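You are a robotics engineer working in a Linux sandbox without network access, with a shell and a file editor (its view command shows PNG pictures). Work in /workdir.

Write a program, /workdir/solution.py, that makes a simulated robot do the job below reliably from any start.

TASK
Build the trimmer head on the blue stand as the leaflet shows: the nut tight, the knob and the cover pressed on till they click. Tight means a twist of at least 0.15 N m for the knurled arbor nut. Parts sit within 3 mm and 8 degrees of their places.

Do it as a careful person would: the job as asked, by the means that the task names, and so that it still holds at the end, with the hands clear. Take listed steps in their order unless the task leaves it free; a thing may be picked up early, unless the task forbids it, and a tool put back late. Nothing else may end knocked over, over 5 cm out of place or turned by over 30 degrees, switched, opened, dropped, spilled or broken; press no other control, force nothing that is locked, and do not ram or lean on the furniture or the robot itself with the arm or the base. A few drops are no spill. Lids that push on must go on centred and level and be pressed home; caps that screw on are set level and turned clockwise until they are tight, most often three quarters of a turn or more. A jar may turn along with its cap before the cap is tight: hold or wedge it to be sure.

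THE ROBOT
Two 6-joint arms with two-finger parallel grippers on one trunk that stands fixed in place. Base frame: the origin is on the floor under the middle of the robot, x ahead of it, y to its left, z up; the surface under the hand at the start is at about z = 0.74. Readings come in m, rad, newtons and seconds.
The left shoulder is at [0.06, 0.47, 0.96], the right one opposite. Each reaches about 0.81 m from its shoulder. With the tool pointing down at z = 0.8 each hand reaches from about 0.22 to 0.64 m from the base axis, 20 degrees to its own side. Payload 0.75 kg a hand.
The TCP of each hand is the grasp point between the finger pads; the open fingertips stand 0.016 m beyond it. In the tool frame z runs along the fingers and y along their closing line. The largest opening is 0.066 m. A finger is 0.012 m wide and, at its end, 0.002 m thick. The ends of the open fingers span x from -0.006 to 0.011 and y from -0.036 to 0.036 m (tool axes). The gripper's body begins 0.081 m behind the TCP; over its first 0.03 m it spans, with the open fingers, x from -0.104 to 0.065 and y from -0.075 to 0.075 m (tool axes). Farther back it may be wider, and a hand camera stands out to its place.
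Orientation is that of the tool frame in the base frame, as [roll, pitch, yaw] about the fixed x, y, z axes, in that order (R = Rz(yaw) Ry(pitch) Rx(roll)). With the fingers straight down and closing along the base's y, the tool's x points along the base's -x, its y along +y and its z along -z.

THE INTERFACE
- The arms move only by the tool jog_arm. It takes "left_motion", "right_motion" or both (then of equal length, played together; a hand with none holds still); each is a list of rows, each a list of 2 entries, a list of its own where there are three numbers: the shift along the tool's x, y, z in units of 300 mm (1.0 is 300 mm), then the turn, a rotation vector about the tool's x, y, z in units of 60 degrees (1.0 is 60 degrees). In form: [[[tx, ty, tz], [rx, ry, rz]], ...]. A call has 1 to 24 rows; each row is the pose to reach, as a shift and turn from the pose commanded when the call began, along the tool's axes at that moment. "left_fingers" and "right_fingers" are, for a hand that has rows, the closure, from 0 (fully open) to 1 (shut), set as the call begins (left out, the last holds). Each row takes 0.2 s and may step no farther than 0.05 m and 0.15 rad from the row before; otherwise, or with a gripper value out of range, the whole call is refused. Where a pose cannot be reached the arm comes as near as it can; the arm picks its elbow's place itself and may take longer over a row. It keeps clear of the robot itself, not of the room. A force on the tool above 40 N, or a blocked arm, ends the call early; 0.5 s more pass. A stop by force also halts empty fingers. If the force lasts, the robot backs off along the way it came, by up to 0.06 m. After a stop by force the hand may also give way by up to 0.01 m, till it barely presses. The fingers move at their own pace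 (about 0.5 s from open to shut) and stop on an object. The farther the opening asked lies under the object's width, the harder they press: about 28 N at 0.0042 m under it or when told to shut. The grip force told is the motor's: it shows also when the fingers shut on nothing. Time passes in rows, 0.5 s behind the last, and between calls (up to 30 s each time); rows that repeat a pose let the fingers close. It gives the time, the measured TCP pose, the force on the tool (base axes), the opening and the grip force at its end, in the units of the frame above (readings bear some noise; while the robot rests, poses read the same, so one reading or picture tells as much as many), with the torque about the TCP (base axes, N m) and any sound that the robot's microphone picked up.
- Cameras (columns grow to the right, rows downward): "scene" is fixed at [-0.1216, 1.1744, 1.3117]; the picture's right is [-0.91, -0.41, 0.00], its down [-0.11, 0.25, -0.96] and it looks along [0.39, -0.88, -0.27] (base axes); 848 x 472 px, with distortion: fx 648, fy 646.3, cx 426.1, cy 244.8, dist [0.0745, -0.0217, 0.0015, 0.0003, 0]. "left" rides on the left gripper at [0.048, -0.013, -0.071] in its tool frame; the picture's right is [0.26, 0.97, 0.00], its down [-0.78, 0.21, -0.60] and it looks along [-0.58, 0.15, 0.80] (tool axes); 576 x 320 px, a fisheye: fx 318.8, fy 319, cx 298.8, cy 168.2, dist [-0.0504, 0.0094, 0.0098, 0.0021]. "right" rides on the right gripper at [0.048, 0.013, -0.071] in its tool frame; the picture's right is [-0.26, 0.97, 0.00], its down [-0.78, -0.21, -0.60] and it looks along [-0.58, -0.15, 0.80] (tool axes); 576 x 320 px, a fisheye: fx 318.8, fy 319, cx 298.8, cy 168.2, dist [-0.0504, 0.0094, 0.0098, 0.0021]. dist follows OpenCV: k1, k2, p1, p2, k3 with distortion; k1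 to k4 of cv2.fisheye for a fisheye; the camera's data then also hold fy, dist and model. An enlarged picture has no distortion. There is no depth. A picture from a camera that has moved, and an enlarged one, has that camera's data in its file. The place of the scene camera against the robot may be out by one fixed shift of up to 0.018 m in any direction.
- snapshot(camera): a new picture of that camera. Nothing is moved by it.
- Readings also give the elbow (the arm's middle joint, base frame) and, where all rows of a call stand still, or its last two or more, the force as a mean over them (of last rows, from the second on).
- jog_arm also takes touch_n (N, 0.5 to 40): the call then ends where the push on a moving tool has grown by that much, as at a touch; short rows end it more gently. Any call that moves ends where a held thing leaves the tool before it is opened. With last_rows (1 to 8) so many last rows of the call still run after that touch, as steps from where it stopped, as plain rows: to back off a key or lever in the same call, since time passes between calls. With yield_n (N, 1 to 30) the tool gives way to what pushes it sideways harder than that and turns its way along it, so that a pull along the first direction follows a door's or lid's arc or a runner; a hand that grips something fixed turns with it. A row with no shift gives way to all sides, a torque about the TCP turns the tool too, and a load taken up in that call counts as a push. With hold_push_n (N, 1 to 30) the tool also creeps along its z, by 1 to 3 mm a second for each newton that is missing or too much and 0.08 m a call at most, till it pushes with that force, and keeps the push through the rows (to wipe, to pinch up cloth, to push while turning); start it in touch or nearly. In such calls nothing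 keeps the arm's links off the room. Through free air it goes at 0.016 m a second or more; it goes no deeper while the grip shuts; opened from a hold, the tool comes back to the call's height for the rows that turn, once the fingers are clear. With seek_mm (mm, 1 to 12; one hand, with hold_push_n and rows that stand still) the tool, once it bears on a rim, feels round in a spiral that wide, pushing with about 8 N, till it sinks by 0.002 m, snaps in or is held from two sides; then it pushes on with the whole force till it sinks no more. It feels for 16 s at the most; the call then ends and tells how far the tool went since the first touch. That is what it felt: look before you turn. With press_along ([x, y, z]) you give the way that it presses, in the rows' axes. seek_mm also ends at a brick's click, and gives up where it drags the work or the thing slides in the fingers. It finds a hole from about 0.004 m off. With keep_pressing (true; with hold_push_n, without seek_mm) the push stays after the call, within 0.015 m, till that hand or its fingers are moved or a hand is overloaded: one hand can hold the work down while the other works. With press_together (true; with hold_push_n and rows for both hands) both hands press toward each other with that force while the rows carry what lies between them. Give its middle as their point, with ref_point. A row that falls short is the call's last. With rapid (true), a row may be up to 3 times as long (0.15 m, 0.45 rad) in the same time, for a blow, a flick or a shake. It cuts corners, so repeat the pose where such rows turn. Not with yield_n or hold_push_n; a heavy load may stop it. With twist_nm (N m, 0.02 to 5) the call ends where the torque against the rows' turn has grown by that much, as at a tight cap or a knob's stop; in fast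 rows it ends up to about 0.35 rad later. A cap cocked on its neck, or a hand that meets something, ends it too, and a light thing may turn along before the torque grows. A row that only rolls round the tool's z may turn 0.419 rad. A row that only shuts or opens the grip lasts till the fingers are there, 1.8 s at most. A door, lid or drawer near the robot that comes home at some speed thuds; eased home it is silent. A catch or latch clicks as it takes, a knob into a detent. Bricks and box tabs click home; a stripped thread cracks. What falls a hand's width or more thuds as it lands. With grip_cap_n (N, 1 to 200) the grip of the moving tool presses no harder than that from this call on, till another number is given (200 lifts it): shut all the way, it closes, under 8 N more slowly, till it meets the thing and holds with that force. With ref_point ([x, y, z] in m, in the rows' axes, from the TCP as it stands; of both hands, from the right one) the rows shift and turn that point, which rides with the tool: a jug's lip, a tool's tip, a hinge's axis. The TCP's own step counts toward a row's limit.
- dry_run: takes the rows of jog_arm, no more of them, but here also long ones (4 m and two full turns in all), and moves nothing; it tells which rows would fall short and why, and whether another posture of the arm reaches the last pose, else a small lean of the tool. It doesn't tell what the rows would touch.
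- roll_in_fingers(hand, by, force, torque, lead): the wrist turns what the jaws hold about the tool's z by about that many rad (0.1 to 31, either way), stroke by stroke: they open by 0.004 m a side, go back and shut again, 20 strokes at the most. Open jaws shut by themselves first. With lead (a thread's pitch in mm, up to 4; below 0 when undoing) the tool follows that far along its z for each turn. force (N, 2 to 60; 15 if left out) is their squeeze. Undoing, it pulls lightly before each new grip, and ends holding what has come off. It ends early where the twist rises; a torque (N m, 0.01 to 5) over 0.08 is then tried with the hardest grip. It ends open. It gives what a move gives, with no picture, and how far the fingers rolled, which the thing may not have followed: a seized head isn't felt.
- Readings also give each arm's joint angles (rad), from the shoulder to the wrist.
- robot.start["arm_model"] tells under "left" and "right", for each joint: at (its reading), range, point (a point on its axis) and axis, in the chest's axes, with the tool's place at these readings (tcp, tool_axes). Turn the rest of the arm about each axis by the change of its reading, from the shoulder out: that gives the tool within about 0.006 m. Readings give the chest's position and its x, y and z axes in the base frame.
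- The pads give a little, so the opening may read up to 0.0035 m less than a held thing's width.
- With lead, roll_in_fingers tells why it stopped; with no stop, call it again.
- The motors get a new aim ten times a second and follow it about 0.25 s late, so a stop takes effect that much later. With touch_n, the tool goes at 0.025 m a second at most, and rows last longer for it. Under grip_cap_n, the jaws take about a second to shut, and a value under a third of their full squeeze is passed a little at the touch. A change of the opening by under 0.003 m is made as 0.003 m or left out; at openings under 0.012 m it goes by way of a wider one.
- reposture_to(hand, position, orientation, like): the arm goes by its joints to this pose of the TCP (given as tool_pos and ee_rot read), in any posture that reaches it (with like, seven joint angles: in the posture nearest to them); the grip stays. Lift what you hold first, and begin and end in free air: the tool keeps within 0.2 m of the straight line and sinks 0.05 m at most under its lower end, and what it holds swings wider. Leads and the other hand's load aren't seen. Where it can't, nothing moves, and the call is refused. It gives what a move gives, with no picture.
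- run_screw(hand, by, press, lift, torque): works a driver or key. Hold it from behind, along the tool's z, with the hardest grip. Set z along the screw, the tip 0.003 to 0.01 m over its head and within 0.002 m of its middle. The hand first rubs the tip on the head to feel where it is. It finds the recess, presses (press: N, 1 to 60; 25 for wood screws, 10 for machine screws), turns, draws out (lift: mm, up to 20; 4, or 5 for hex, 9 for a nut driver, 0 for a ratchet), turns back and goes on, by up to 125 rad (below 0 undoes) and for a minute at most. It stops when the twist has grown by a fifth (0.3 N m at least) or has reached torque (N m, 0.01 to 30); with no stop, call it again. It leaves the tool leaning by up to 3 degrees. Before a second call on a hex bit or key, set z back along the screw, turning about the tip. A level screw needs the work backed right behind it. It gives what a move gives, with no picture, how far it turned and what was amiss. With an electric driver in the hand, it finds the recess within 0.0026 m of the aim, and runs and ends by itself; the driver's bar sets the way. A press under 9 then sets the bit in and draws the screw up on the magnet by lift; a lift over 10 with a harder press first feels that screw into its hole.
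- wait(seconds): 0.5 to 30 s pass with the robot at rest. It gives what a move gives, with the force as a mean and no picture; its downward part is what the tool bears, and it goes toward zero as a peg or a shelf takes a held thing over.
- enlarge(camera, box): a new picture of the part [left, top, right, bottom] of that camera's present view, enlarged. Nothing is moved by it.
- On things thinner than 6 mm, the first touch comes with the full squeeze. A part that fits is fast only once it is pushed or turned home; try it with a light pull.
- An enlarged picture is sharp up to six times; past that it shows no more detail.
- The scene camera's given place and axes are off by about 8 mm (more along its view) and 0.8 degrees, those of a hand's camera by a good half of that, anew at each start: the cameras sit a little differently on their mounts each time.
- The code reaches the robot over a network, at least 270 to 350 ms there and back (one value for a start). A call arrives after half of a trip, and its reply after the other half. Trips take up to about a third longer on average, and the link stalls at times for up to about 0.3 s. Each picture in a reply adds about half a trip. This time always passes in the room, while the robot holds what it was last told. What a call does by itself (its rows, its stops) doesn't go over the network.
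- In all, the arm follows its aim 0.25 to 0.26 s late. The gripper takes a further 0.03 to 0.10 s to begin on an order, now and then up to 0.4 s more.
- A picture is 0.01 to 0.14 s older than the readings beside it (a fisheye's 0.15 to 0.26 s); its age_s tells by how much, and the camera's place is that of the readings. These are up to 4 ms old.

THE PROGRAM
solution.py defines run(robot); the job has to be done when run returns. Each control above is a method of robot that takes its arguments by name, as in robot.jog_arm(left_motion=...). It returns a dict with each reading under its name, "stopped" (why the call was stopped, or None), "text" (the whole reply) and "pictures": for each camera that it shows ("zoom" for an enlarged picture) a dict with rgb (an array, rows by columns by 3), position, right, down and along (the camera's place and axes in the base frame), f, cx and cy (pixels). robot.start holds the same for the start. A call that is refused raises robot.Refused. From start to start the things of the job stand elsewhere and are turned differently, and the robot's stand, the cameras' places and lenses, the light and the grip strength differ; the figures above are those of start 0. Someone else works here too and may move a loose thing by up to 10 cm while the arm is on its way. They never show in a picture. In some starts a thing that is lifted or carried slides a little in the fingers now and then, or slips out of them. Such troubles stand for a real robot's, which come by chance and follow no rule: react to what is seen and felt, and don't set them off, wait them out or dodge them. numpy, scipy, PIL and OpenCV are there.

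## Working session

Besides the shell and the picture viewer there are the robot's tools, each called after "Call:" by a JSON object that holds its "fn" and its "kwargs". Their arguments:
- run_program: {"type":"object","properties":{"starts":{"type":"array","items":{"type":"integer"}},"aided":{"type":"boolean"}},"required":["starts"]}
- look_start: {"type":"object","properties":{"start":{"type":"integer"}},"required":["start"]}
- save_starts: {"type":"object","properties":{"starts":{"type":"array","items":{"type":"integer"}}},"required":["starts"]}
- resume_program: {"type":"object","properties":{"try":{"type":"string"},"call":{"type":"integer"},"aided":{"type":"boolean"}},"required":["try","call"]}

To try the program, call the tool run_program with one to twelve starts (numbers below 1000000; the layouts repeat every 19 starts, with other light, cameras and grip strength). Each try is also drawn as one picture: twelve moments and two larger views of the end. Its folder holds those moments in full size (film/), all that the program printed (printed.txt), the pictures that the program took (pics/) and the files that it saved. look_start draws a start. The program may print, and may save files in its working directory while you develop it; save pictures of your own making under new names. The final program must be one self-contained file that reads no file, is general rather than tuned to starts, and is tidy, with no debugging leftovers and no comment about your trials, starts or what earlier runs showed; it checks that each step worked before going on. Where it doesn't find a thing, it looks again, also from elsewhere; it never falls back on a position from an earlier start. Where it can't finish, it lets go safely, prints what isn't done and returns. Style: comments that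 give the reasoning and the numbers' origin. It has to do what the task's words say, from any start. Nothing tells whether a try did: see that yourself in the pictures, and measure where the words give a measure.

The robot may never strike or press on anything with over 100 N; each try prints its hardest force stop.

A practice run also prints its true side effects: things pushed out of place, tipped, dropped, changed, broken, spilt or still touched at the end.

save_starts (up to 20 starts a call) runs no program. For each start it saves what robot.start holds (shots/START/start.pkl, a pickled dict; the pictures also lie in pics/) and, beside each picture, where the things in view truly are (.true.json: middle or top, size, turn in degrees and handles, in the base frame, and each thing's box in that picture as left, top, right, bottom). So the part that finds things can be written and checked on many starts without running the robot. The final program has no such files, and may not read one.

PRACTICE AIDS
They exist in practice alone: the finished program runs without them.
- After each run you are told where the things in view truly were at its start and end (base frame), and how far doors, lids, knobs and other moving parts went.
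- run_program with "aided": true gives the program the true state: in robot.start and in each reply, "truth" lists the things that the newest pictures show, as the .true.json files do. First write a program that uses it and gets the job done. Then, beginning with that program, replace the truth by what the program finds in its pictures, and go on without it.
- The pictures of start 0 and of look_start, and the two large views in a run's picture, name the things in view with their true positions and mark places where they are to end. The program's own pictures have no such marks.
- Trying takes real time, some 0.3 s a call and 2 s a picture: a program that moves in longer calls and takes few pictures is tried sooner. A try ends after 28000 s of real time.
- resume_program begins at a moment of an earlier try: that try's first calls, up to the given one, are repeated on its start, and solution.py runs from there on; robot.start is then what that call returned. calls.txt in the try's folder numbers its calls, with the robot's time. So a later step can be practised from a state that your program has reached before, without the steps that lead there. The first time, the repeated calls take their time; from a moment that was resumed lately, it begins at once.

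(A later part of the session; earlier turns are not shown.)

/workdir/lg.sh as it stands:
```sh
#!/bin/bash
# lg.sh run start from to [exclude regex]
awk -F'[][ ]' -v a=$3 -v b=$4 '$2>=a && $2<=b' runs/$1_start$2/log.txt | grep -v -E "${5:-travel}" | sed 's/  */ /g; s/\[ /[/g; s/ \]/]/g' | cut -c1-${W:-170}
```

Call:
{"fn": "run_program", "kwargs": {"starts": [1339,1344,1331,1333,1334,1338,1341,1345,1347,1342,1335,1330]}}

```text
start 1339: the program ran to its end; ended at 1788 s after 724 calls; force stops 0; side effects: none; picture: runs/040_start1339/film.png
truly, at the start (base frame, m): arbor stand middle [0.348, -0.153, 0.766], turned -34.0 degrees; head housing middle [0.537, 0.127, 0.77], turned -103.0 degrees; line eyelet middle [0.534, -0.049, 0.745], turned 70.0 degrees; line eyelet middle [0.357, -0.027, 0.75], turned 76.0 degrees; clamp washer middle [0.407, 0.143, 0.758], turned -104.0 degrees; bump spring middle [0.264, -0.401, 0.763], turned 37.0 degrees; wound line spool middle [0.388, -0.314, 0.774], turned -87.0 degrees; knurled arbor nut middle [0.432, 0.052, 0.757], turned 75.0 degrees; bump knob middle [0.25, -0.459, 0.76], turned -126.0 degrees; head cover middle [0.374, -0.438, 0.761], turned -104.0 degrees; spool board middle [0.353, -0.379, 0.744], turned -104.0 degrees; housing board middle [0.448, 0.071, 0.748], turned -104.0 degrees; trimmer head leaflet middle [0.648, -0.248, 0.873], turned -99.0 degrees; green work t-shirt middle [0.541, -0.72, 0.8], its own corners (two of the hem, then the upper outer ends) [[0.595, -0.646, 0.747], [0.568, -0.681, 0.746], [0.516, -0.636, 0.763], [0.534, -0.634, 0.746]], the middle of its top edge [0.529, -0.736, 0.841], 10% lying open; small laundry basket middle [0.535, -0.725, 0.785],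 turned -104.0 degrees
truly, at the end (base frame, m): arbor stand middle [0.348, -0.155, 0.766], turned -30.0 degrees; head housing middle [0.348, -0.155, 0.791], turned -30.0 degrees; line eyelet middle [0.309, -0.132, 0.793], turned -30.0 degrees; line eyelet middle [0.388, -0.177, 0.793], turned 150.0 degrees; clamp washer middle [0.347, -0.155, 0.776], turned -118.0 degrees; bump spring middle [0.348, -0.155, 0.792], turned 58.0 degrees; wound line spool middle [0.348, -0.155, 0.807], turned -54.0 degrees; knurled arbor nut middle [0.348, -0.155, 0.786], turned -120.0 degrees; bump knob middle [0.348, -0.155, 0.835], turned -88.0 degrees; head cover middle [0.348, -0.155, 0.817], turned -27.0 degrees; spool board middle [0.353, -0.379, 0.744], turned -104.0 degrees; green work t-shirt middle [0.541, -0.72, 0.8], its own corners (two of the hem, then the upper outer ends) [[0.595, -0.646, 0.747], [0.568, -0.681, 0.746], [0.516, -0.636, 0.763], [0.534, -0.634, 0.746]], the middle of its top edge [0.529, -0.736, 0.841], 10% lying open; small laundry basket middle [0.535, -0.725, 0.785], turned -104.0 degrees
 hou:l40 >39 !150 housing stops 5 mm above i! >35 !183 housing stops 5 mm above i! _34+ was:l0 _1++ eye:l40F _37 eye:l45F _45++++++ T=1788 n=724 cpu=125

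start 1344: the program ran to its end; ended at 1712 s after 707 calls; force stops 0; side effects: none; picture: runs/040_start1344/film.png
truly, at the start (base frame, m): arbor stand middle [0.536, 0.024, 0.766], turned 45.0 degrees; head housing middle [0.735, 0.17, 0.769], turned -177.0 degrees; line eyelet middle [0.606, 0.266, 0.759], turned -142.0 degrees; line eyelet middle [0.595, 0.183, 0.759], turned 119.0 degrees; clamp washer middle [0.63, 0.295, 0.758], turned -122.0 degrees; bump spring middle [0.427, -0.088, 0.763], turned -154.0 degrees; wound line spool middle [0.509, -0.121, 0.774], turned -35.0 degrees; knurled arbor nut middle [0.551, 0.192, 0.757], turned -21.0 degrees; bump knob middle [0.297, -0.215, 0.76], turned 168.0 degrees; head cover middle [0.416, -0.263, 0.761], turned 139.0 degrees; spool board middle [0.425, -0.175, 0.744], turned -121.0 degrees
truly, at the end (base frame, m): arbor stand middle [0.533, 0.025, 0.766], turned 34.0 degrees; head housing middle [0.533, 0.024, 0.791], turned -147.0 degrees; line eyelet middle [0.495, 0.0, 0.793], turned -147.0 degrees; line eyelet middle [0.57, 0.049, 0.793], turned 33.0 degrees; clamp washer middle [0.533, 0.024, 0.776], turned -165.0 degrees; bump spring middle [0.532, 0.026, 0.792], turned -99.0 degrees; wound line spool middle [0.531, 0.025, 0.807], turned 42.0 degrees; knurled arbor nut middle [0.533, 0.025, 0.786], turned -37.0 degrees; bump knob middle [0.531, 0.025, 0.835], turned 65.0 degrees; head cover middle [0.533, 0.024, 0.817], turned -88.0 degrees; green work t-shirt middle [0.523, -0.564, 0.8], its own corners (two of the hem, then the upper outer ends) [[0.596, -0.509, 0.747], [0.56, -0.535, 0.746], [0.523, -0.477, 0.763], [0.54, -0.48, 0.746]], the middle of its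 top edge [0.507, -0.576, 0.841], 10% lying open; small laundry basket middle [0.516, -0.568, 0.785], turned -121.0 degrees; spool board middle [0.425, -0.175, 0.744], turned -121.0 degrees
 shover40[-79  60] hou:l44 >51 hou:l6 >1 hou:l9 _0+++++++++ shovel11[100 -72] T=1712 n=707 cpu=134

start 1331: the program ran to its end; ended at 1434 s after 627 calls; force stops 0; side effects: none; picture: runs/040_start1331/film.png
truly, at the start (base frame, m): arbor stand middle [0.508, -0.002, 0.766], turned 177.0 degrees; head housing middle [0.499, 0.142, 0.77], turned 179.0 degrees; line eyelet middle [0.331, 0.199, 0.749], turned -101.0 degrees; line eyelet middle [0.421, 0.128, 0.75], turned -49.0 degrees; clamp washer middle [0.388, 0.309, 0.758], turned -92.0 degrees; bump spring middle [0.342, -0.307, 0.763], turned -42.0 degrees; wound line spool middle [0.528, -0.148, 0.772], turned -130.0 degrees; knurled arbor nut middle [0.376, 0.072, 0.748], turned -169.0 degrees; bump knob middle [0.353, -0.104, 0.76], turned 176.0 degrees; head cover middle [0.447, -0.287, 0.761], turned -177.0 degrees; housing board middle [0.443, 0.247, 0.748], turned -92.0 degrees; spool board middle [0.426, -0.213, 0.744], turned -92.0 degrees; trimmer head leaflet middle [0.706, -0.016, 0.873], turned -90.0 degrees
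truly, at the end (base frame, m): arbor stand middle [0.507, -0.006, 0.766], turned -178.0 degrees; head housing middle [0.507, -0.005, 0.791], turned -179.0 degrees; line eyelet middle [0.552, -0.005, 0.793], turned 1.0 degrees; line eyelet middle [0.461, -0.006, 0.793], turned -179.0 degrees; clamp washer middle [0.506, -0.005, 0.776], turned 170.0 degrees; bump spring middle [0.505, -0.005, 0.792], turned -82.0 degrees; wound line spool middle [0.505, -0.005, 0.807], turned -142.0 degrees; knurled arbor nut middle [0.507, -0.006, 0.786], turned 155.0 degrees; bump knob middle [0.505, -0.005, 0.835], turned -165.0 degrees; head cover middle [0.507, -0.005, 0.817], turned -147.0 degrees; housing board middle [0.443, 0.248, 0.748], turned -92.0 degrees; spool board middle [0.426, -0.213, 0.744], turned -92.0 degrees
 shovel30[-150  -10] !95  arm was blocked; the comm! shovel30[-130  -10]++++ eye:l0 _0+ spr:r10 >9 !446 spring stops 16 mm above i! >12++++ shover11[154  14] T=1434 n=627 cpu=121

start 1333: the program ran to its end; ended at 968 s after 393 calls; force stops 0; side effects: none; picture: runs/040_start1333/film.png
truly, at the start (base frame, m): arbor stand middle [0.478, -0.036, 0.766], turned 93.0 degrees; head housing middle [0.54, 0.22, 0.77], turned 73.0 degrees; line eyelet middle [0.531, 0.118, 0.759], turned 72.0 degrees; line eyelet middle [0.391, 0.119, 0.759], turned -130.0 degrees; clamp washer middle [0.393, 0.262, 0.758], turned -86.0 degrees; bump spring middle [0.397, -0.198, 0.763], turned 42.0 degrees; wound line spool middle [0.566, -0.155, 0.774], turned -78.0 degrees; knurled arbor nut middle [0.443, 0.099, 0.757], turned -72.0 degrees; bump knob middle [0.415, -0.262, 0.76], turned 79.0 degrees; head cover middle [0.537, -0.327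, 0.761], turned 121.0 degrees; spool board middle [0.484, -0.253, 0.744], turned -86.0 degrees; housing board middle [0.455, 0.206, 0.748], turned -86.0 degrees; trimmer head leaflet middle [0.762, -0.069, 0.873], turned -78.0 degrees
truly, at the end (base frame, m): arbor stand middle [0.475, -0.034, 0.766], turned 97.0 degrees; head housing middle [0.474, -0.034, 0.791], turned 96.0 degrees; line eyelet middle [0.592, 0.154, 0.745], turned 122.0 degrees; line eyelet middle [0.391, 0.119, 0.759], turned -130.0 degrees; clamp washer middle [0.474, -0.034, 0.776], turned -162.0 degrees; bump spring middle [0.397, -0.198, 0.763], turned 42.0 degrees; wound line spool middle [0.566, -0.155, 0.774], turned -78.0 degrees; knurled arbor nut middle [0.475, -0.034, 0.786], turned -119.0 degrees; bump knob middle [0.415, -0.262, 0.76], turned 79.0 degrees; head cover middle [0.537, -0.327, 0.761], turned 121.0 degrees; spool board middle [0.484, -0.253, 0.744], turned -86.0 degrees; housing board middle [0.455, 0.206, 0.748], turned -86.0 degrees
Not done: eyelet, eyelet, spring, spool, knob, cover. Last trouble: there is no way to take the eyelet from where it lies
 shover20[-70 -10] hou:l20 >21 !135 housing slipped out of the!+++ eye:l18F !339 fingers did not close on t! eye:l20 !344 eyelet is not where it was! !351 e is no way to take the ey! !353 e is no way to take the ey! !355 e is no way to take the ey! !357 e is no way to take the ey! !359 e is no way to take the ey! !361 e is no way to take the ey! shover6[91  6] T=968 n=393 cpu=141

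start 1334: the program ran to its end; ended at 1461 s after 644 calls; force stops 0; side effects: none; picture: runs/040_start1334/film.png
truly, at the start (base frame, m): arbor stand middle [0.554, 0.057, 0.766], turned 129.0 degrees; head housing middle [0.605, 0.345, 0.768], turned -75.0 degrees; line eyelet middle [0.445, 0.379, 0.759], turned 24.0 degrees; line eyelet middle [0.435, 0.019, 0.75], turned -100.0 degrees; clamp washer middle [0.444, 0.336, 0.758], turned -86.0 degrees; bump spring middle [0.43, -0.257, 0.763], turned 104.0 degrees; wound line spool middle [0.601, -0.111, 0.773], turned -63.0 degrees; knurled arbor nut middle [0.459, 0.188, 0.757], turned 123.0 degrees; bump knob middle [0.414, -0.056, 0.757], turned -96.0 degrees; head cover middle [0.561, -0.283, 0.759], turned 97.0 degrees; housing board middle [0.505, 0.28, 0.748], turned -86.0 degrees; spool board middle [0.501, -0.176, 0.744], turned -91.0 degrees
truly, at the end (base frame, m): arbor stand middle [0.554, 0.058, 0.766], turned 125.0 degrees; head housing middle [0.554, 0.059, 0.791], turned -53.0 degrees; line eyelet middle [0.581, 0.023, 0.793], turned -53.0 degrees; line eyelet middle [0.526, 0.095, 0.793], turned -53.0 degrees; clamp washer middle [0.554, 0.059, 0.776], turned -160.0 degrees; bump spring middle [0.553, 0.059, 0.792], turned 44.0 degrees; wound line spool middle [0.552, 0.059, 0.807], turned 6.0 degrees; knurled arbor nut middle [0.554, 0.058, 0.786], turned 108.0 degrees; bump knob middle [0.552, 0.059, 0.835], turned -143.0 degrees; head cover middle [0.554, 0.059, 0.817], turned -143.0 degrees; housing board middle [0.505, 0.28, 0.748], turned -86.0 degrees
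 eye:l20 _20 shovel30[-120    9]++++ eye:l0F _1+++++ shovel18[131 -14] T=1461 n=644 cpu=118

start 1338: the program ran to its end; ended at 1397 s after 623 calls; force stops 0; side effects: none; picture: runs/040_start1338/film.png
truly, at the start (base frame, m): arbor stand middle [0.49, -0.02, 0.766], turned -101.0 degrees; head housing middle [0.602, 0.26, 0.77], turned -15.0 degrees; line eyelet middle [0.611, 0.136, 0.759], turned 153.0 degrees; line eyelet middle [0.515, 0.075, 0.75], turned 83.0 degrees; clamp washer middle [0.495, 0.269, 0.758], turned -100.0 degrees; bump spring middle [0.395, -0.144, 0.763], turned 19.0 degrees; wound line spool middle [0.52, -0.156, 0.774], turned 157.0 degrees; knurled arbor nut middle [0.504, 0.188, 0.757], turned -124.0 degrees; bump knob middle [0.356, -0.273, 0.758], turned 30.0 degrees; head cover middle [0.479, -0.372, 0.761], turned -35.0 degrees; spool board middle [0.457, -0.253, 0.744], turned -100.0 degrees; housing board middle [0.541, 0.199, 0.748], turned -100.0 degrees; trimmer head leaflet middle [0.802, -0.08, 0.873], turned -86.0 degrees
truly, at the end (base frame, m): arbor stand middle [0.487, -0.025, 0.766], turned -98.0 degrees; head housing middle [0.487, -0.024, 0.791], turned -98.0 degrees; line eyelet middle [0.48, -0.069, 0.793], turned 82.0 degrees; line eyelet middle [0.493, 0.02, 0.793], turned 82.0 degrees; clamp washer middle [0.488, -0.024, 0.776], turned 176.0 degrees; bump spring middle [0.486, -0.025, 0.792], turned 25.0 degrees; wound line spool middle [0.485, -0.025, 0.807], turned -178.0 degrees; knurled arbor nut middle [0.487, -0.025, 0.786], turned 170.0 degrees; bump knob middle [0.485, -0.025, 0.835], turned -82.0 degrees; head cover middle [0.487, -0.024, 0.817], turned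 99.0 degrees; spool board middle [0.457, -0.253, 0.744], turned -100.0 degrees
 shovel30[-90 -20] !96  arm was blocked; the comm! shover20[-79 -10]++++ eye:l30F _31+++++ shover18[109  12] T=1396 n=623 cpu=108

start 1341: the program ran to its end; ended at 1299 s after 561 calls; force stops 0; side effects: none; picture: runs/040_start1341/film.png
truly, at the start (base frame, m): arbor stand middle [0.349, -0.038, 0.766], turned 19.0 degrees; head housing middle [0.422, 0.274, 0.77], turned 1.0 degrees; line eyelet middle [0.483, 0.053, 0.745], turned -174.0 degrees; line eyelet middle [0.328, 0.128, 0.759], turned 114.0 degrees; clamp washer middle [0.308, 0.233, 0.758], turned -85.0 degrees; bump spring middle [0.321, -0.259, 0.763], turned -119.0 degrees; wound line spool middle [0.406, -0.185, 0.774], turned 140.0 degrees; knurled arbor nut middle [0.399, 0.149, 0.757], turned -152.0 degrees; bump knob middle [0.325, -0.377, 0.76], turned -179.0 degrees; head cover middle [0.447, -0.328, 0.761], turned -87.0 degrees; spool board middle [0.409, -0.278, 0.744], turned -87.0 degrees; housing board middle [0.371, 0.178, 0.748], turned -85.0 degrees; trimmer head leaflet middle [0.655, -0.031, 0.873], turned -88.0 degrees
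truly, at the end (base frame, m): arbor stand middle [0.348, -0.037, 0.766], turned 18.0 degrees; head housing middle [0.349, -0.037, 0.791], turned 18.0 degrees; line eyelet middle [0.306, -0.052, 0.793], turned 18.0 degrees; line eyelet middle [0.392, -0.023, 0.793], turned 18.0 degrees; clamp washer middle [0.348, -0.038, 0.776], turned -163.0 degrees; bump spring middle [0.349, -0.037, 0.792], turned -89.0 degrees; wound line spool middle [0.349, -0.038, 0.807], turned 163.0 degrees; knurled arbor nut middle [0.348, -0.037, 0.786], turned -123.0 degrees; bump knob middle [0.349, -0.038, 0.835], turned -132.0 degrees; head cover middle [0.349, -0.037, 0.817], turned -24.0 degrees; spool board middle [0.409, -0.278, 0.744], turned -87.0 degrees; grey work shorts middle [0.622, 0.492, 0.78], its own corners (two of the hem, then the upper outer ends) [[0.588, 0.434, 0.747], [0.692, 0.405, 0.746], [0.675, 0.593, 0.747], [0.556, 0.513, 0.746]], the middle of its top edge [0.53, 0.573, 0.746], 20% lying open; small laundry basket middle [0.624, 0.492, 0.785], turned -85.0 degrees; housing board middle [0.371, 0.178, 0.748], turned -85.0 degrees
+++ eye:l10E _9 eye:l45F _44++++++ T=1299 n=561 cpu=105

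start 1345: the program ran to its end; ended at 1148 s after 483 calls; force stops 0; side effects: none; picture: runs/040_start1345/film.png
truly, at the start (base frame, m): arbor stand middle [0.344, 0.032, 0.766], turned -180.0 degrees; head housing middle [0.466, 0.337, 0.77], turned 32.0 degrees; line eyelet middle [0.479, 0.2, 0.759], turned -170.0 degrees; line eyelet middle [0.366, 0.178, 0.75], turned -73.0 degrees; clamp washer middle [0.343, 0.358, 0.758], turned -90.0 degrees; bump spring middle [0.314, -0.071, 0.763], turned -177.0 degrees; wound line spool middle [0.484, -0.083, 0.774], turned 59.0 degrees; knurled arbor nut middle [0.331, 0.136, 0.748], turned 81.0 degrees; bump knob middle [0.311, -0.263, 0.76], turned -92.0 degrees; head cover middle [0.432, -0.214, 0.761], turned -90.0 degrees; spool board middle [0.397, -0.162, 0.744], turned -90.0 degrees; housing board middle [0.401, 0.298, 0.748], turned -90.0 degrees
truly, at the end (base frame, m): arbor stand middle [0.345, 0.033, 0.766], turned -180.0 degrees; head housing middle [0.345, 0.033, 0.791], turned 0.0 degrees; line eyelet middle [0.391, 0.033, 0.793], turned 180.0 degrees; line eyelet middle [0.299, 0.033, 0.793], turned 179.0 degrees; clamp washer middle [0.344, 0.033, 0.776], turned -127.0 degrees; bump spring middle [0.344, 0.033, 0.792], turned -153.0 degrees; wound line spool middle [0.344, 0.033, 0.807], turned 70.0 degrees; knurled arbor nut middle [0.345, 0.033, 0.786], turned 73.0 degrees; bump knob middle [0.344, 0.033, 0.835], turned -140.0 degrees; head cover middle [0.345, 0.033, 0.817], turned -99.0 degrees; housing board middle [0.4, 0.3, 0.748], turned -90.0 degrees; spool board middle [0.397, -0.162, 0.744], turned -90.0 degrees; green work t-shirt middle [0.679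, -0.448, 0.8], its own corners (two of the hem, then the upper outer ends) [[0.714, -0.363, 0.747], [0.696, -0.404, 0.746], [0.635, -0.373, 0.763], [0.652, -0.367, 0.746]], the middle of its top edge [0.671, -0.466, 0.841], 10% lying open
+++++++++ T=1148 n=483 cpu=94

start 1347: the program ran to its end; ended at 1447 s after 618 calls; force stops 0; side effects: none; picture: runs/040_start1347/film.png
truly, at the start (base frame, m): arbor stand middle [0.453, -0.088, 0.766], turned 131.0 degrees; head housing middle [0.493, 0.127, 0.769], turned -14.0 degrees; line eyelet middle [0.323, 0.169, 0.759], turned 76.0 degrees; line eyelet middle [0.314, -0.009, 0.75], turned -101.0 degrees; clamp washer middle [0.342, 0.209, 0.758], turned -94.0 degrees; bump spring middle [0.252, -0.364, 0.754], turned 74.0 degrees; wound line spool middle [0.433, -0.264, 0.774], turned -176.0 degrees; knurled arbor nut middle [0.399, 0.077, 0.757], turned 79.0 degrees; bump knob middle [0.318, -0.193, 0.758], turned -15.0 degrees; head cover middle [0.274, -0.295, 0.76], turned 177.0 degrees; housing board middle [0.396, 0.146, 0.748], turned -94.0 degrees; spool board middle [0.368, -0.313, 0.744], turned -94.0 degrees; trimmer head leaflet middle [0.675, -0.082, 0.873], turned -95.0 degrees
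truly, at the end (base frame, m): arbor stand middle [0.451, -0.091, 0.766], turned 130.0 degrees; head housing middle [0.451, -0.091, 0.791], turned -51.0 degrees; line eyelet middle [0.479, -0.126, 0.793], turned 129.0 degrees; line eyelet middle [0.422, -0.055, 0.793], turned -51.0 degrees; clamp washer middle [0.451, -0.091, 0.776], turned -131.0 degrees; bump spring middle [0.451, -0.09, 0.792], turned 82.0 degrees; wound line spool middle [0.45, -0.091, 0.807], turned -168.0 degrees; knurled arbor nut middle [0.451, -0.091, 0.786], turned 26.0 degrees; bump knob middle [0.45, -0.091, 0.835], turned -66.0 degrees; head cover middle [0.451, -0.091, 0.817], turned 45.0 degrees; spool board middle [0.368, -0.313, 0.744], turned -94.0 degrees; green work t-shirt middle [0.634, -0.613, 0.8], its own corners (two of the hem, then the upper outer ends) [[0.673, -0.531, 0.747], [0.653, -0.571, 0.746], [0.594, -0.536, 0.763], [0.611, -0.531, 0.746]], the middle of its top edge [0.625, -0.632, 0.841], 10% lying open
 hou:l30 >39 !108 housing slipped out of the!+ was:l0 _1+++ eye:l0F _0+++++ T=1446 n=618 cpu=111

start 1342: the program ran to its end; ended at 526 s after 197 calls; force stops 0; side effects: none; picture: runs/040_start1342/film.png
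truly, at the start (base frame, m): arbor stand middle [0.477, -0.2, 0.766], turned -31.0 degrees; head housing middle [0.541, 0.044, 0.77], turned 108.0 degrees; line eyelet middle [0.563, -0.094, 0.749], turned -110.0 degrees; line eyelet middle [0.379, -0.044, 0.759], turned 114.0 degrees; clamp washer middle [0.439, 0.113, 0.758], turned -104.0 degrees; bump spring middle [0.261, -0.465, 0.763], turned -97.0 degrees; wound line spool middle [0.419, -0.321, 0.774], turned -16.0 degrees; knurled arbor nut middle [0.452, -0.081, 0.748], turned -68.0 degrees; bump knob middle [0.3, -0.42, 0.76], turned -104.0 degrees; head cover middle [0.406, -0.53, 0.758], turned 158.0 degrees; housing board middle [0.48, 0.04, 0.748], turned -104.0 degrees; spool board middle [0.365, -0.405, 0.744], turned -104.0 degrees; trimmer head leaflet middle [0.731, -0.181, 0.873], turned -92.0 degrees; green work t-shirt middle [0.57, -0.751, 0.8], its own corners (two of the hem, then the upper outer ends) [[0.624, -0.677, 0.747], [0.597, -0.712, 0.746], [0.545, -0.667, 0.763], [0.563, -0.665, 0.746]], the middle of its top edge [0.557, -0.767, 0.841], 10% lying open; small laundry basket middle [0.564, -0.756, 0.785], turned -104.0 degrees
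truly, at the end (base frame, m): arbor stand middle [0.477, -0.2, 0.766], turned -31.0 degrees; head housing middle [0.477, -0.2, 0.791], turned 147.0 degrees; line eyelet middle [0.563, -0.094, 0.749], turned -110.0 degrees; line eyelet middle [0.379, -0.044, 0.759], turned 114.0 degrees; clamp washer middle [0.47, -0.175, 0.776], turned -117.0 degrees; bump spring middle [0.261, -0.465, 0.763], turned -97.0 degrees; wound line spool middle [0.419, -0.321, 0.774], turned -16.0 degrees; knurled arbor nut middle [0.452, -0.081, 0.748], turned -68.0 degrees; bump knob middle [0.3, -0.42, 0.76], turned -104.0 degrees; head cover middle [0.406, -0.53, 0.758], turned 158.0 degrees; spool board middle [0.365, -0.405, 0.744], turned -104.0 degrees
truly, parts that move: brown shipping carton front bottom flap turns from 90 (shut) to 0 (open) degrees: 0 at the start, 0 to 0 on the way, 0 at the end
Not done: washer, nut, eyelet, eyelet, spring, spool, knob, cover. Last trouble: there is no way to take the washer from where it lies
+ was:l0 _1 was:r0 >1 !169 washer slipped out of the ! !178 e is no way to take the wa! !181 e is no way to take the wa! !184 e is no way to take the wa! !187 e is no way to take the wa! !190 e is no way to take the wa! !193 e is no way to take the wa! !196 e is no way to take the wa! T=526 n=197 cpu=106

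start 1335: the program ran to its end; ended at 1421 s after 647 calls; force stops 0; side effects: none; picture: runs/040_start1335/film.png
truly, at the start (base frame, m): arbor stand middle [0.56, 0.057, 0.766], turned 104.0 degrees; head housing middle [0.52, 0.361, 0.769], turned 168.0 degrees; line eyelet middle [0.56, 0.213, 0.745], turned 110.0 degrees; line eyelet middle [0.427, 0.099, 0.75], turned 134.0 degrees; clamp washer middle [0.368, 0.332, 0.758], turned -77.0 degrees; bump spring middle [0.498, -0.08, 0.763], turned 98.0 degrees; wound line spool middle [0.585, -0.101, 0.774], turned -80.0 degrees; knurled arbor nut middle [0.416, 0.157, 0.748], turned 140.0 degrees; bump knob middle [0.472, -0.162, 0.76], turned 103.0 degrees; head cover middle [0.625, -0.218, 0.761], turned 176.0 degrees; housing board middle [0.438, 0.287, 0.748], turned -77.0 degrees; spool board middle [0.56, -0.166, 0.744], turned -80.0 degrees
truly, at the end (base frame, m): arbor stand middle [0.558, 0.055, 0.766], turned 107.0 degrees; head housing middle [0.558, 0.055, 0.791], turned 105.0 degrees; line eyelet middle [0.546, 0.098, 0.793], turned 105.0 degrees; line eyelet middle [0.569, 0.011, 0.793], turned 105.0 degrees; clamp washer middle [0.557, 0.055, 0.776], turned -177.0 degrees; bump spring middle [0.557, 0.055, 0.792], turned 145.0 degrees; wound line spool middle [0.556, 0.055, 0.807], turned -46.0 degrees; knurled arbor nut middle [0.558, 0.055, 0.786], turned 170.0 degrees; bump knob middle [0.556, 0.055, 0.835], turned 170.0 degrees; head cover middle [0.558, 0.055, 0.817], turned -160.0 degrees; housing board middle [0.437, 0.287, 0.748], turned -77.0 degrees
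 eye:l0F _1 shovel30[-150  -10]+++ eye:l0F _1 eye:l45F _47++++++ shovel26[158  13] T=1421 n=647 cpu=121

start 1330: the program ran to its end; ended at 1424 s after 627 calls; force stops 0; side effects: none; picture: runs/040_start1330/film.png
truly, at the start (base frame, m): arbor stand middle [0.446, 0.034, 0.766], turned -2.0 degrees; head housing middle [0.525, 0.275, 0.77], turned -133.0 degrees; line eyelet middle [0.324, 0.24, 0.745], turned 158.0 degrees; line eyelet middle [0.327, 0.016, 0.75], turned -173.0 degrees; clamp washer middle [0.43, 0.35, 0.758], turned -114.0 degrees; bump spring middle [0.346, -0.144, 0.763], turned 82.0 degrees; wound line spool middle [0.445, -0.171, 0.774], turned 46.0 degrees; knurled arbor nut middle [0.449, 0.172, 0.757], turned -102.0 degrees; bump knob middle [0.287, -0.103, 0.757], turned -65.0 degrees; head cover middle [0.413, -0.292, 0.761], turned -100.0 degrees; spool board middle [0.376, -0.194, 0.744], turned -97.0 degrees; housing board middle [0.458, 0.272, 0.748], turned -114.0 degrees; trimmer head leaflet middle [0.694, -0.037, 0.873], turned -93.0 degrees
truly, at the end (base frame, m): arbor stand middle [0.445, 0.037, 0.766], turned 2.0 degrees; head housing middle [0.445, 0.037, 0.791], turned -175.0 degrees; line eyelet middle [0.399, 0.033, 0.793], turned -175.0 degrees; line eyelet middle [0.49, 0.041, 0.793], turned -175.0 degrees; clamp washer middle [0.445, 0.037, 0.776], turned -86.0 degrees; bump spring middle [0.444, 0.038, 0.792], turned 133.0 degrees; wound line spool middle [0.443, 0.037, 0.807], turned 133.0 degrees; knurled arbor nut middle [0.445, 0.037, 0.786], turned -136.0 degrees; bump knob middle [0.443, 0.037, 0.835], turned -166.0 degrees; head cover middle [0.445, 0.037, 0.817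], turned 5.0 degrees; green work t-shirt middle [0.611, -0.506, 0.8], its own corners (two of the hem, then the upper outer ends) [[0.656, -0.427, 0.747], [0.634, -0.465, 0.746], [0.577, -0.426, 0.763], [0.594, -0.423, 0.746]], the middle of its top edge [0.601, -0.524, 0.841], 10% lying open; housing board middle [0.458, 0.272, 0.748], turned -114.0 degrees; small laundry basket middle [0.606, -0.512, 0.785], turned -97.0 degrees; spool board middle [0.376, -0.194, 0.744], turned -97.0 degrees
 shovel20[-40  19]+++ eye:l0F _0 eye:l45F _46+++ spo:r30 !472 spool slipped out of the f!+++ shovel6[ 48 -21] T=1424 n=627 cpu=124
```

```bash
cd /workdir; W=400 ./lg.sh 040 1342 150 182; echo; W=400 ./lg.sh 040 1333 322 353 xxxx
```

```text
[154 421] see r was0.80/174 d [-0.8 -0.6 -3. 0.1 -0. -0.] 
[154 421] ## was:r0
[156 425] see r was0.84/172 d [0.5 0.3 -0.4 0. -0. -0.] 
[164 444] lower |[-0.8 -0.5 10.6] F0 |[-0.9 -0.4 7.4] F1 |[-0.3 1.2 5.4] F0 |[-1.6 -1.6 0.5] F2 |[-0.2 -0.6 -1.4] F10 |[-0. -0.6 -1.4] F6
[165 446] grip 30.1 32.1 [-2.3 -3.1 1.8]
[167 448] held was0.88/156 d [1.4 0.1 1.1 -0.2 0.4 0.] w 30.1 
[167 448] ## >1
[168 453] STOP/HEARD stopped in row 14 (right hand): the held thing left the tool; the commanded pose is now the measured one []
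[169 454] anchor [-0.3 -0.1 -0.2 0. 0. 0.] 1.0 s
[169 454] ## !169 washer slipped out of the !
[173 461] glance pic 49
[175 465] examine [475.8 -197.2 784.7] was0.76/181 spr0.17/197 spr0.20/195 spr0.26/113 spr0.30/117 yes
[177 475] see r sta0.66/810 sta0.66/810 d [0.2 0.2 0.1 -0.1 -0. 0.3] 
[178 475] see r was0.76/181 d [-0.3 -0.9 -0.9 0.1 0. -0.] 
[178 475] ## !178 e is no way to take the wa!
[180 482] see r sta0.67/807 sta0.67/807 d [-0. 0.2 -0. 0. 0. 0.] 
[181 482] see r was0.77/174 d [0. 0. -0. -0. -0. 0.] 
[181 482] ## !181 e is no way to take the wa!

[322 772] see l eye0.49/103 eye0.24/176 eye0.39/134 d [0.6 -3.8 -0.5 1. -2.8 1.1] ends 23
[324 781] travel l [548.6 134.2 777.8] miss [-3. -0.9 -1.5] drift [-0. -5. 5. -0. -5. 4.]
[337 812] lower |[-0.1 -0.2 23.3] F-1 |[0.8 -0.2 22.5] F1 |[-0.6 0.4 17.7] F1 |[0.9 -0.5 16.4] F1 |[0.4 -0.5 14.2] F2 |[0.2 0.1 12.2] F2 |[1.9 -1.5 11.3] F2 |[-1.1 0.3 4.5] F2 |[1.7 -0.5 4.6] F2 |[0. 0.4 -0.3] F1 |[1.9 -1.2 -0.6] F1 |[2.1 -1.7 -1.1] F3 |[2.5 -2. -1.2] F4
[338 814] grip 0.0 23.0 [1.3 -1.1 -0.3]
[339 816] ## !339 fingers did not close on t!
[340 819] travel l [490. 156.6 870.] miss [1.3 -0.8 0.2] drift [0. -5. 6. -0. -5. 4.]
[342 820] see l eye0.36/98 eye0.32/170 eye0.46/104 d [-2.6 -6.8 5.7 -1.2 8.2 -1.5] ends 34
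[342 820] ## eye:l20
[343 831] travel l [533.6 122.4 802.] miss [-0.9 -0.6 -2.] drift [-1. -4. 6. -0. -3. 2.]
[344 831] ## !344 eyelet is not where it was!
[344 831] see l eye0.24/158 eye0.28/187 eye0.37/139 d LOST 
[346 842] travel l [445.6 158.1 1004.7] miss [2.3 0.7 -0.5] drift [0. -8. 10. -0. -4. 3.]
[347 842] glance pic 73
[348 846] travel l [524.3 174.4 870.] miss [0.4 0.9 -0.8] drift [2. -7. 7. -1. -2. 4.]
[349 846] examine [584. 156. 755.] eye0.82/201 nut0.52/91 nut0.60/81 yes
[350 850] travel l [524.5 175.8 870.] miss [-0.9 -1.3 1.1] drift [0. -7. 10. -1. -4. 4.]
[351 850] see l eye0.83/211 d [-0.2 0.2 -0.3 0. -0. 0.1] ends 6
[351 850] ## !351 e is no way to take the ey!
[352 857] travel l [524.2 176. 870.] miss [-0.3 2.9 -2.] drift [3. -4. 6. -1. -2. 4.]
[353 857] see l eye0.82/203 d [0.8 -0.6 0.8 -0. -0. -0.1] ends 6
[353 857] ## !353 e is no way to take the ey!
```

```bash
cd /workdir && W=400 ./lg.sh 040 1333 314 322 xxxx; cat mont.py; python3 - <<'E'
import cv2,numpy as np,glob
def m(fs,out,n=3,s=400):
    ims=[cv2.resize(cv2.imread(f),(s,s)) for f in fs]
    while len(ims)%n: ims.append(np.zeros_like(ims[0]))
    cv2.imwrite(out,np.vstack([np.hstack(ims[i:i+n]) for i in range(0,len(ims),n)]))
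fs=[f for f in sorted(glob.glob('runs/040_start1333/o_*.jpg')) if 318<=int(f[-8:-4])<=350]+[f for f in sorted(glob.glob('runs/040_start1342/o_*.jpg')) if 167<=int(f[-8:-4])<=176]
print(fs); m(fs,'m.png',4,330)
E
```

```text
[315 748] see r sta0.69/702 sta0.69/705 d [-0.2 0.1 -0.3 0. -0.2 0.] 
[316 748] see r nut0.81/141 d [-0.3 -0.3 1.8 0. 0.2 -0.] ends 58
[316 748] MOUNTED nut [0. 0. 38.] tilt 0.0 yaw -141.7
[318 758] travel r [310. -470. 1030.] miss [-0.5 -1.1 -1.3] drift [0. -7. 0. 2. -3. 1.]
[319 763] travel l [472.1 143.7 870.] miss [-0.4 -4.1 3.3] drift [0. -3. 1. -1. -3. 4.]
[320 763] see l eye0.03/151 eye0.27/153 eye0.46/100 d [23.9 16.7 -0.7 4.6 -28.2 -71.] ends 11
[320 763] ## eye:l18F
[321 772] travel l [537.8 147.5 796.8] miss [2.7 1.2 0.5] drift [2. -5. 5. -0. -5. 4.]
[322 772] see l eye0.49/103 eye0.24/176 eye0.39/134 d [0.6 -3.8 -0.5 1. -2.8 1.1] ends 23
import sys, cv2, numpy as np
def mont(files,out,cols=2,scale=1.0,label=True):
    ims=[]
    for f in files:
        im=cv2.imread(f) if isinstance(f,str) else f
        if scale!=1: im=cv2.resize(im,None,fx=scale,fy=scale,interpolation=cv2.INTER_CUBIC if scale>1 else cv2.INTER_AREA)
        im=im.copy()
        if label and isinstance(f,str): cv2.putText(im,'/'.join(f.split('/')[-3:]).replace('/pics',''),(4,14),0,0.45,(0,255,255),1,cv2.LINE_AA)
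        ims.append(im)
    h=max(i.shape[0] for i in ims); w=max(i.shape[1] for i in ims)
    rows=(len(ims)+cols-1)//cols
    M=np.zeros((rows*h,cols*w,3),np.uint8)
    for k,i in enumerate(ims): M[k//cols*h:k//cols*h+i.shape[0],k%cols*w:k%cols*w+i.shape[1]]=i
    cv2.imwrite(out,M)
if __name__=='__main__':
    mont(sys.argv[4:],sys.argv[1],int(sys.argv[2]),float(sys.argv[3]))
['runs/040_start1333/o_0320.jpg', 'runs/040_start1333/o_0322.jpg', 'runs/040_start1333/o_0342.jpg', 'runs/040_start1333/o_0344.jpg', 'runs/040_start1333/o_0349.jpg', 'runs/040_start1342/o_0167.jpg', 'runs/040_start1342/o_0175.jpg']
```

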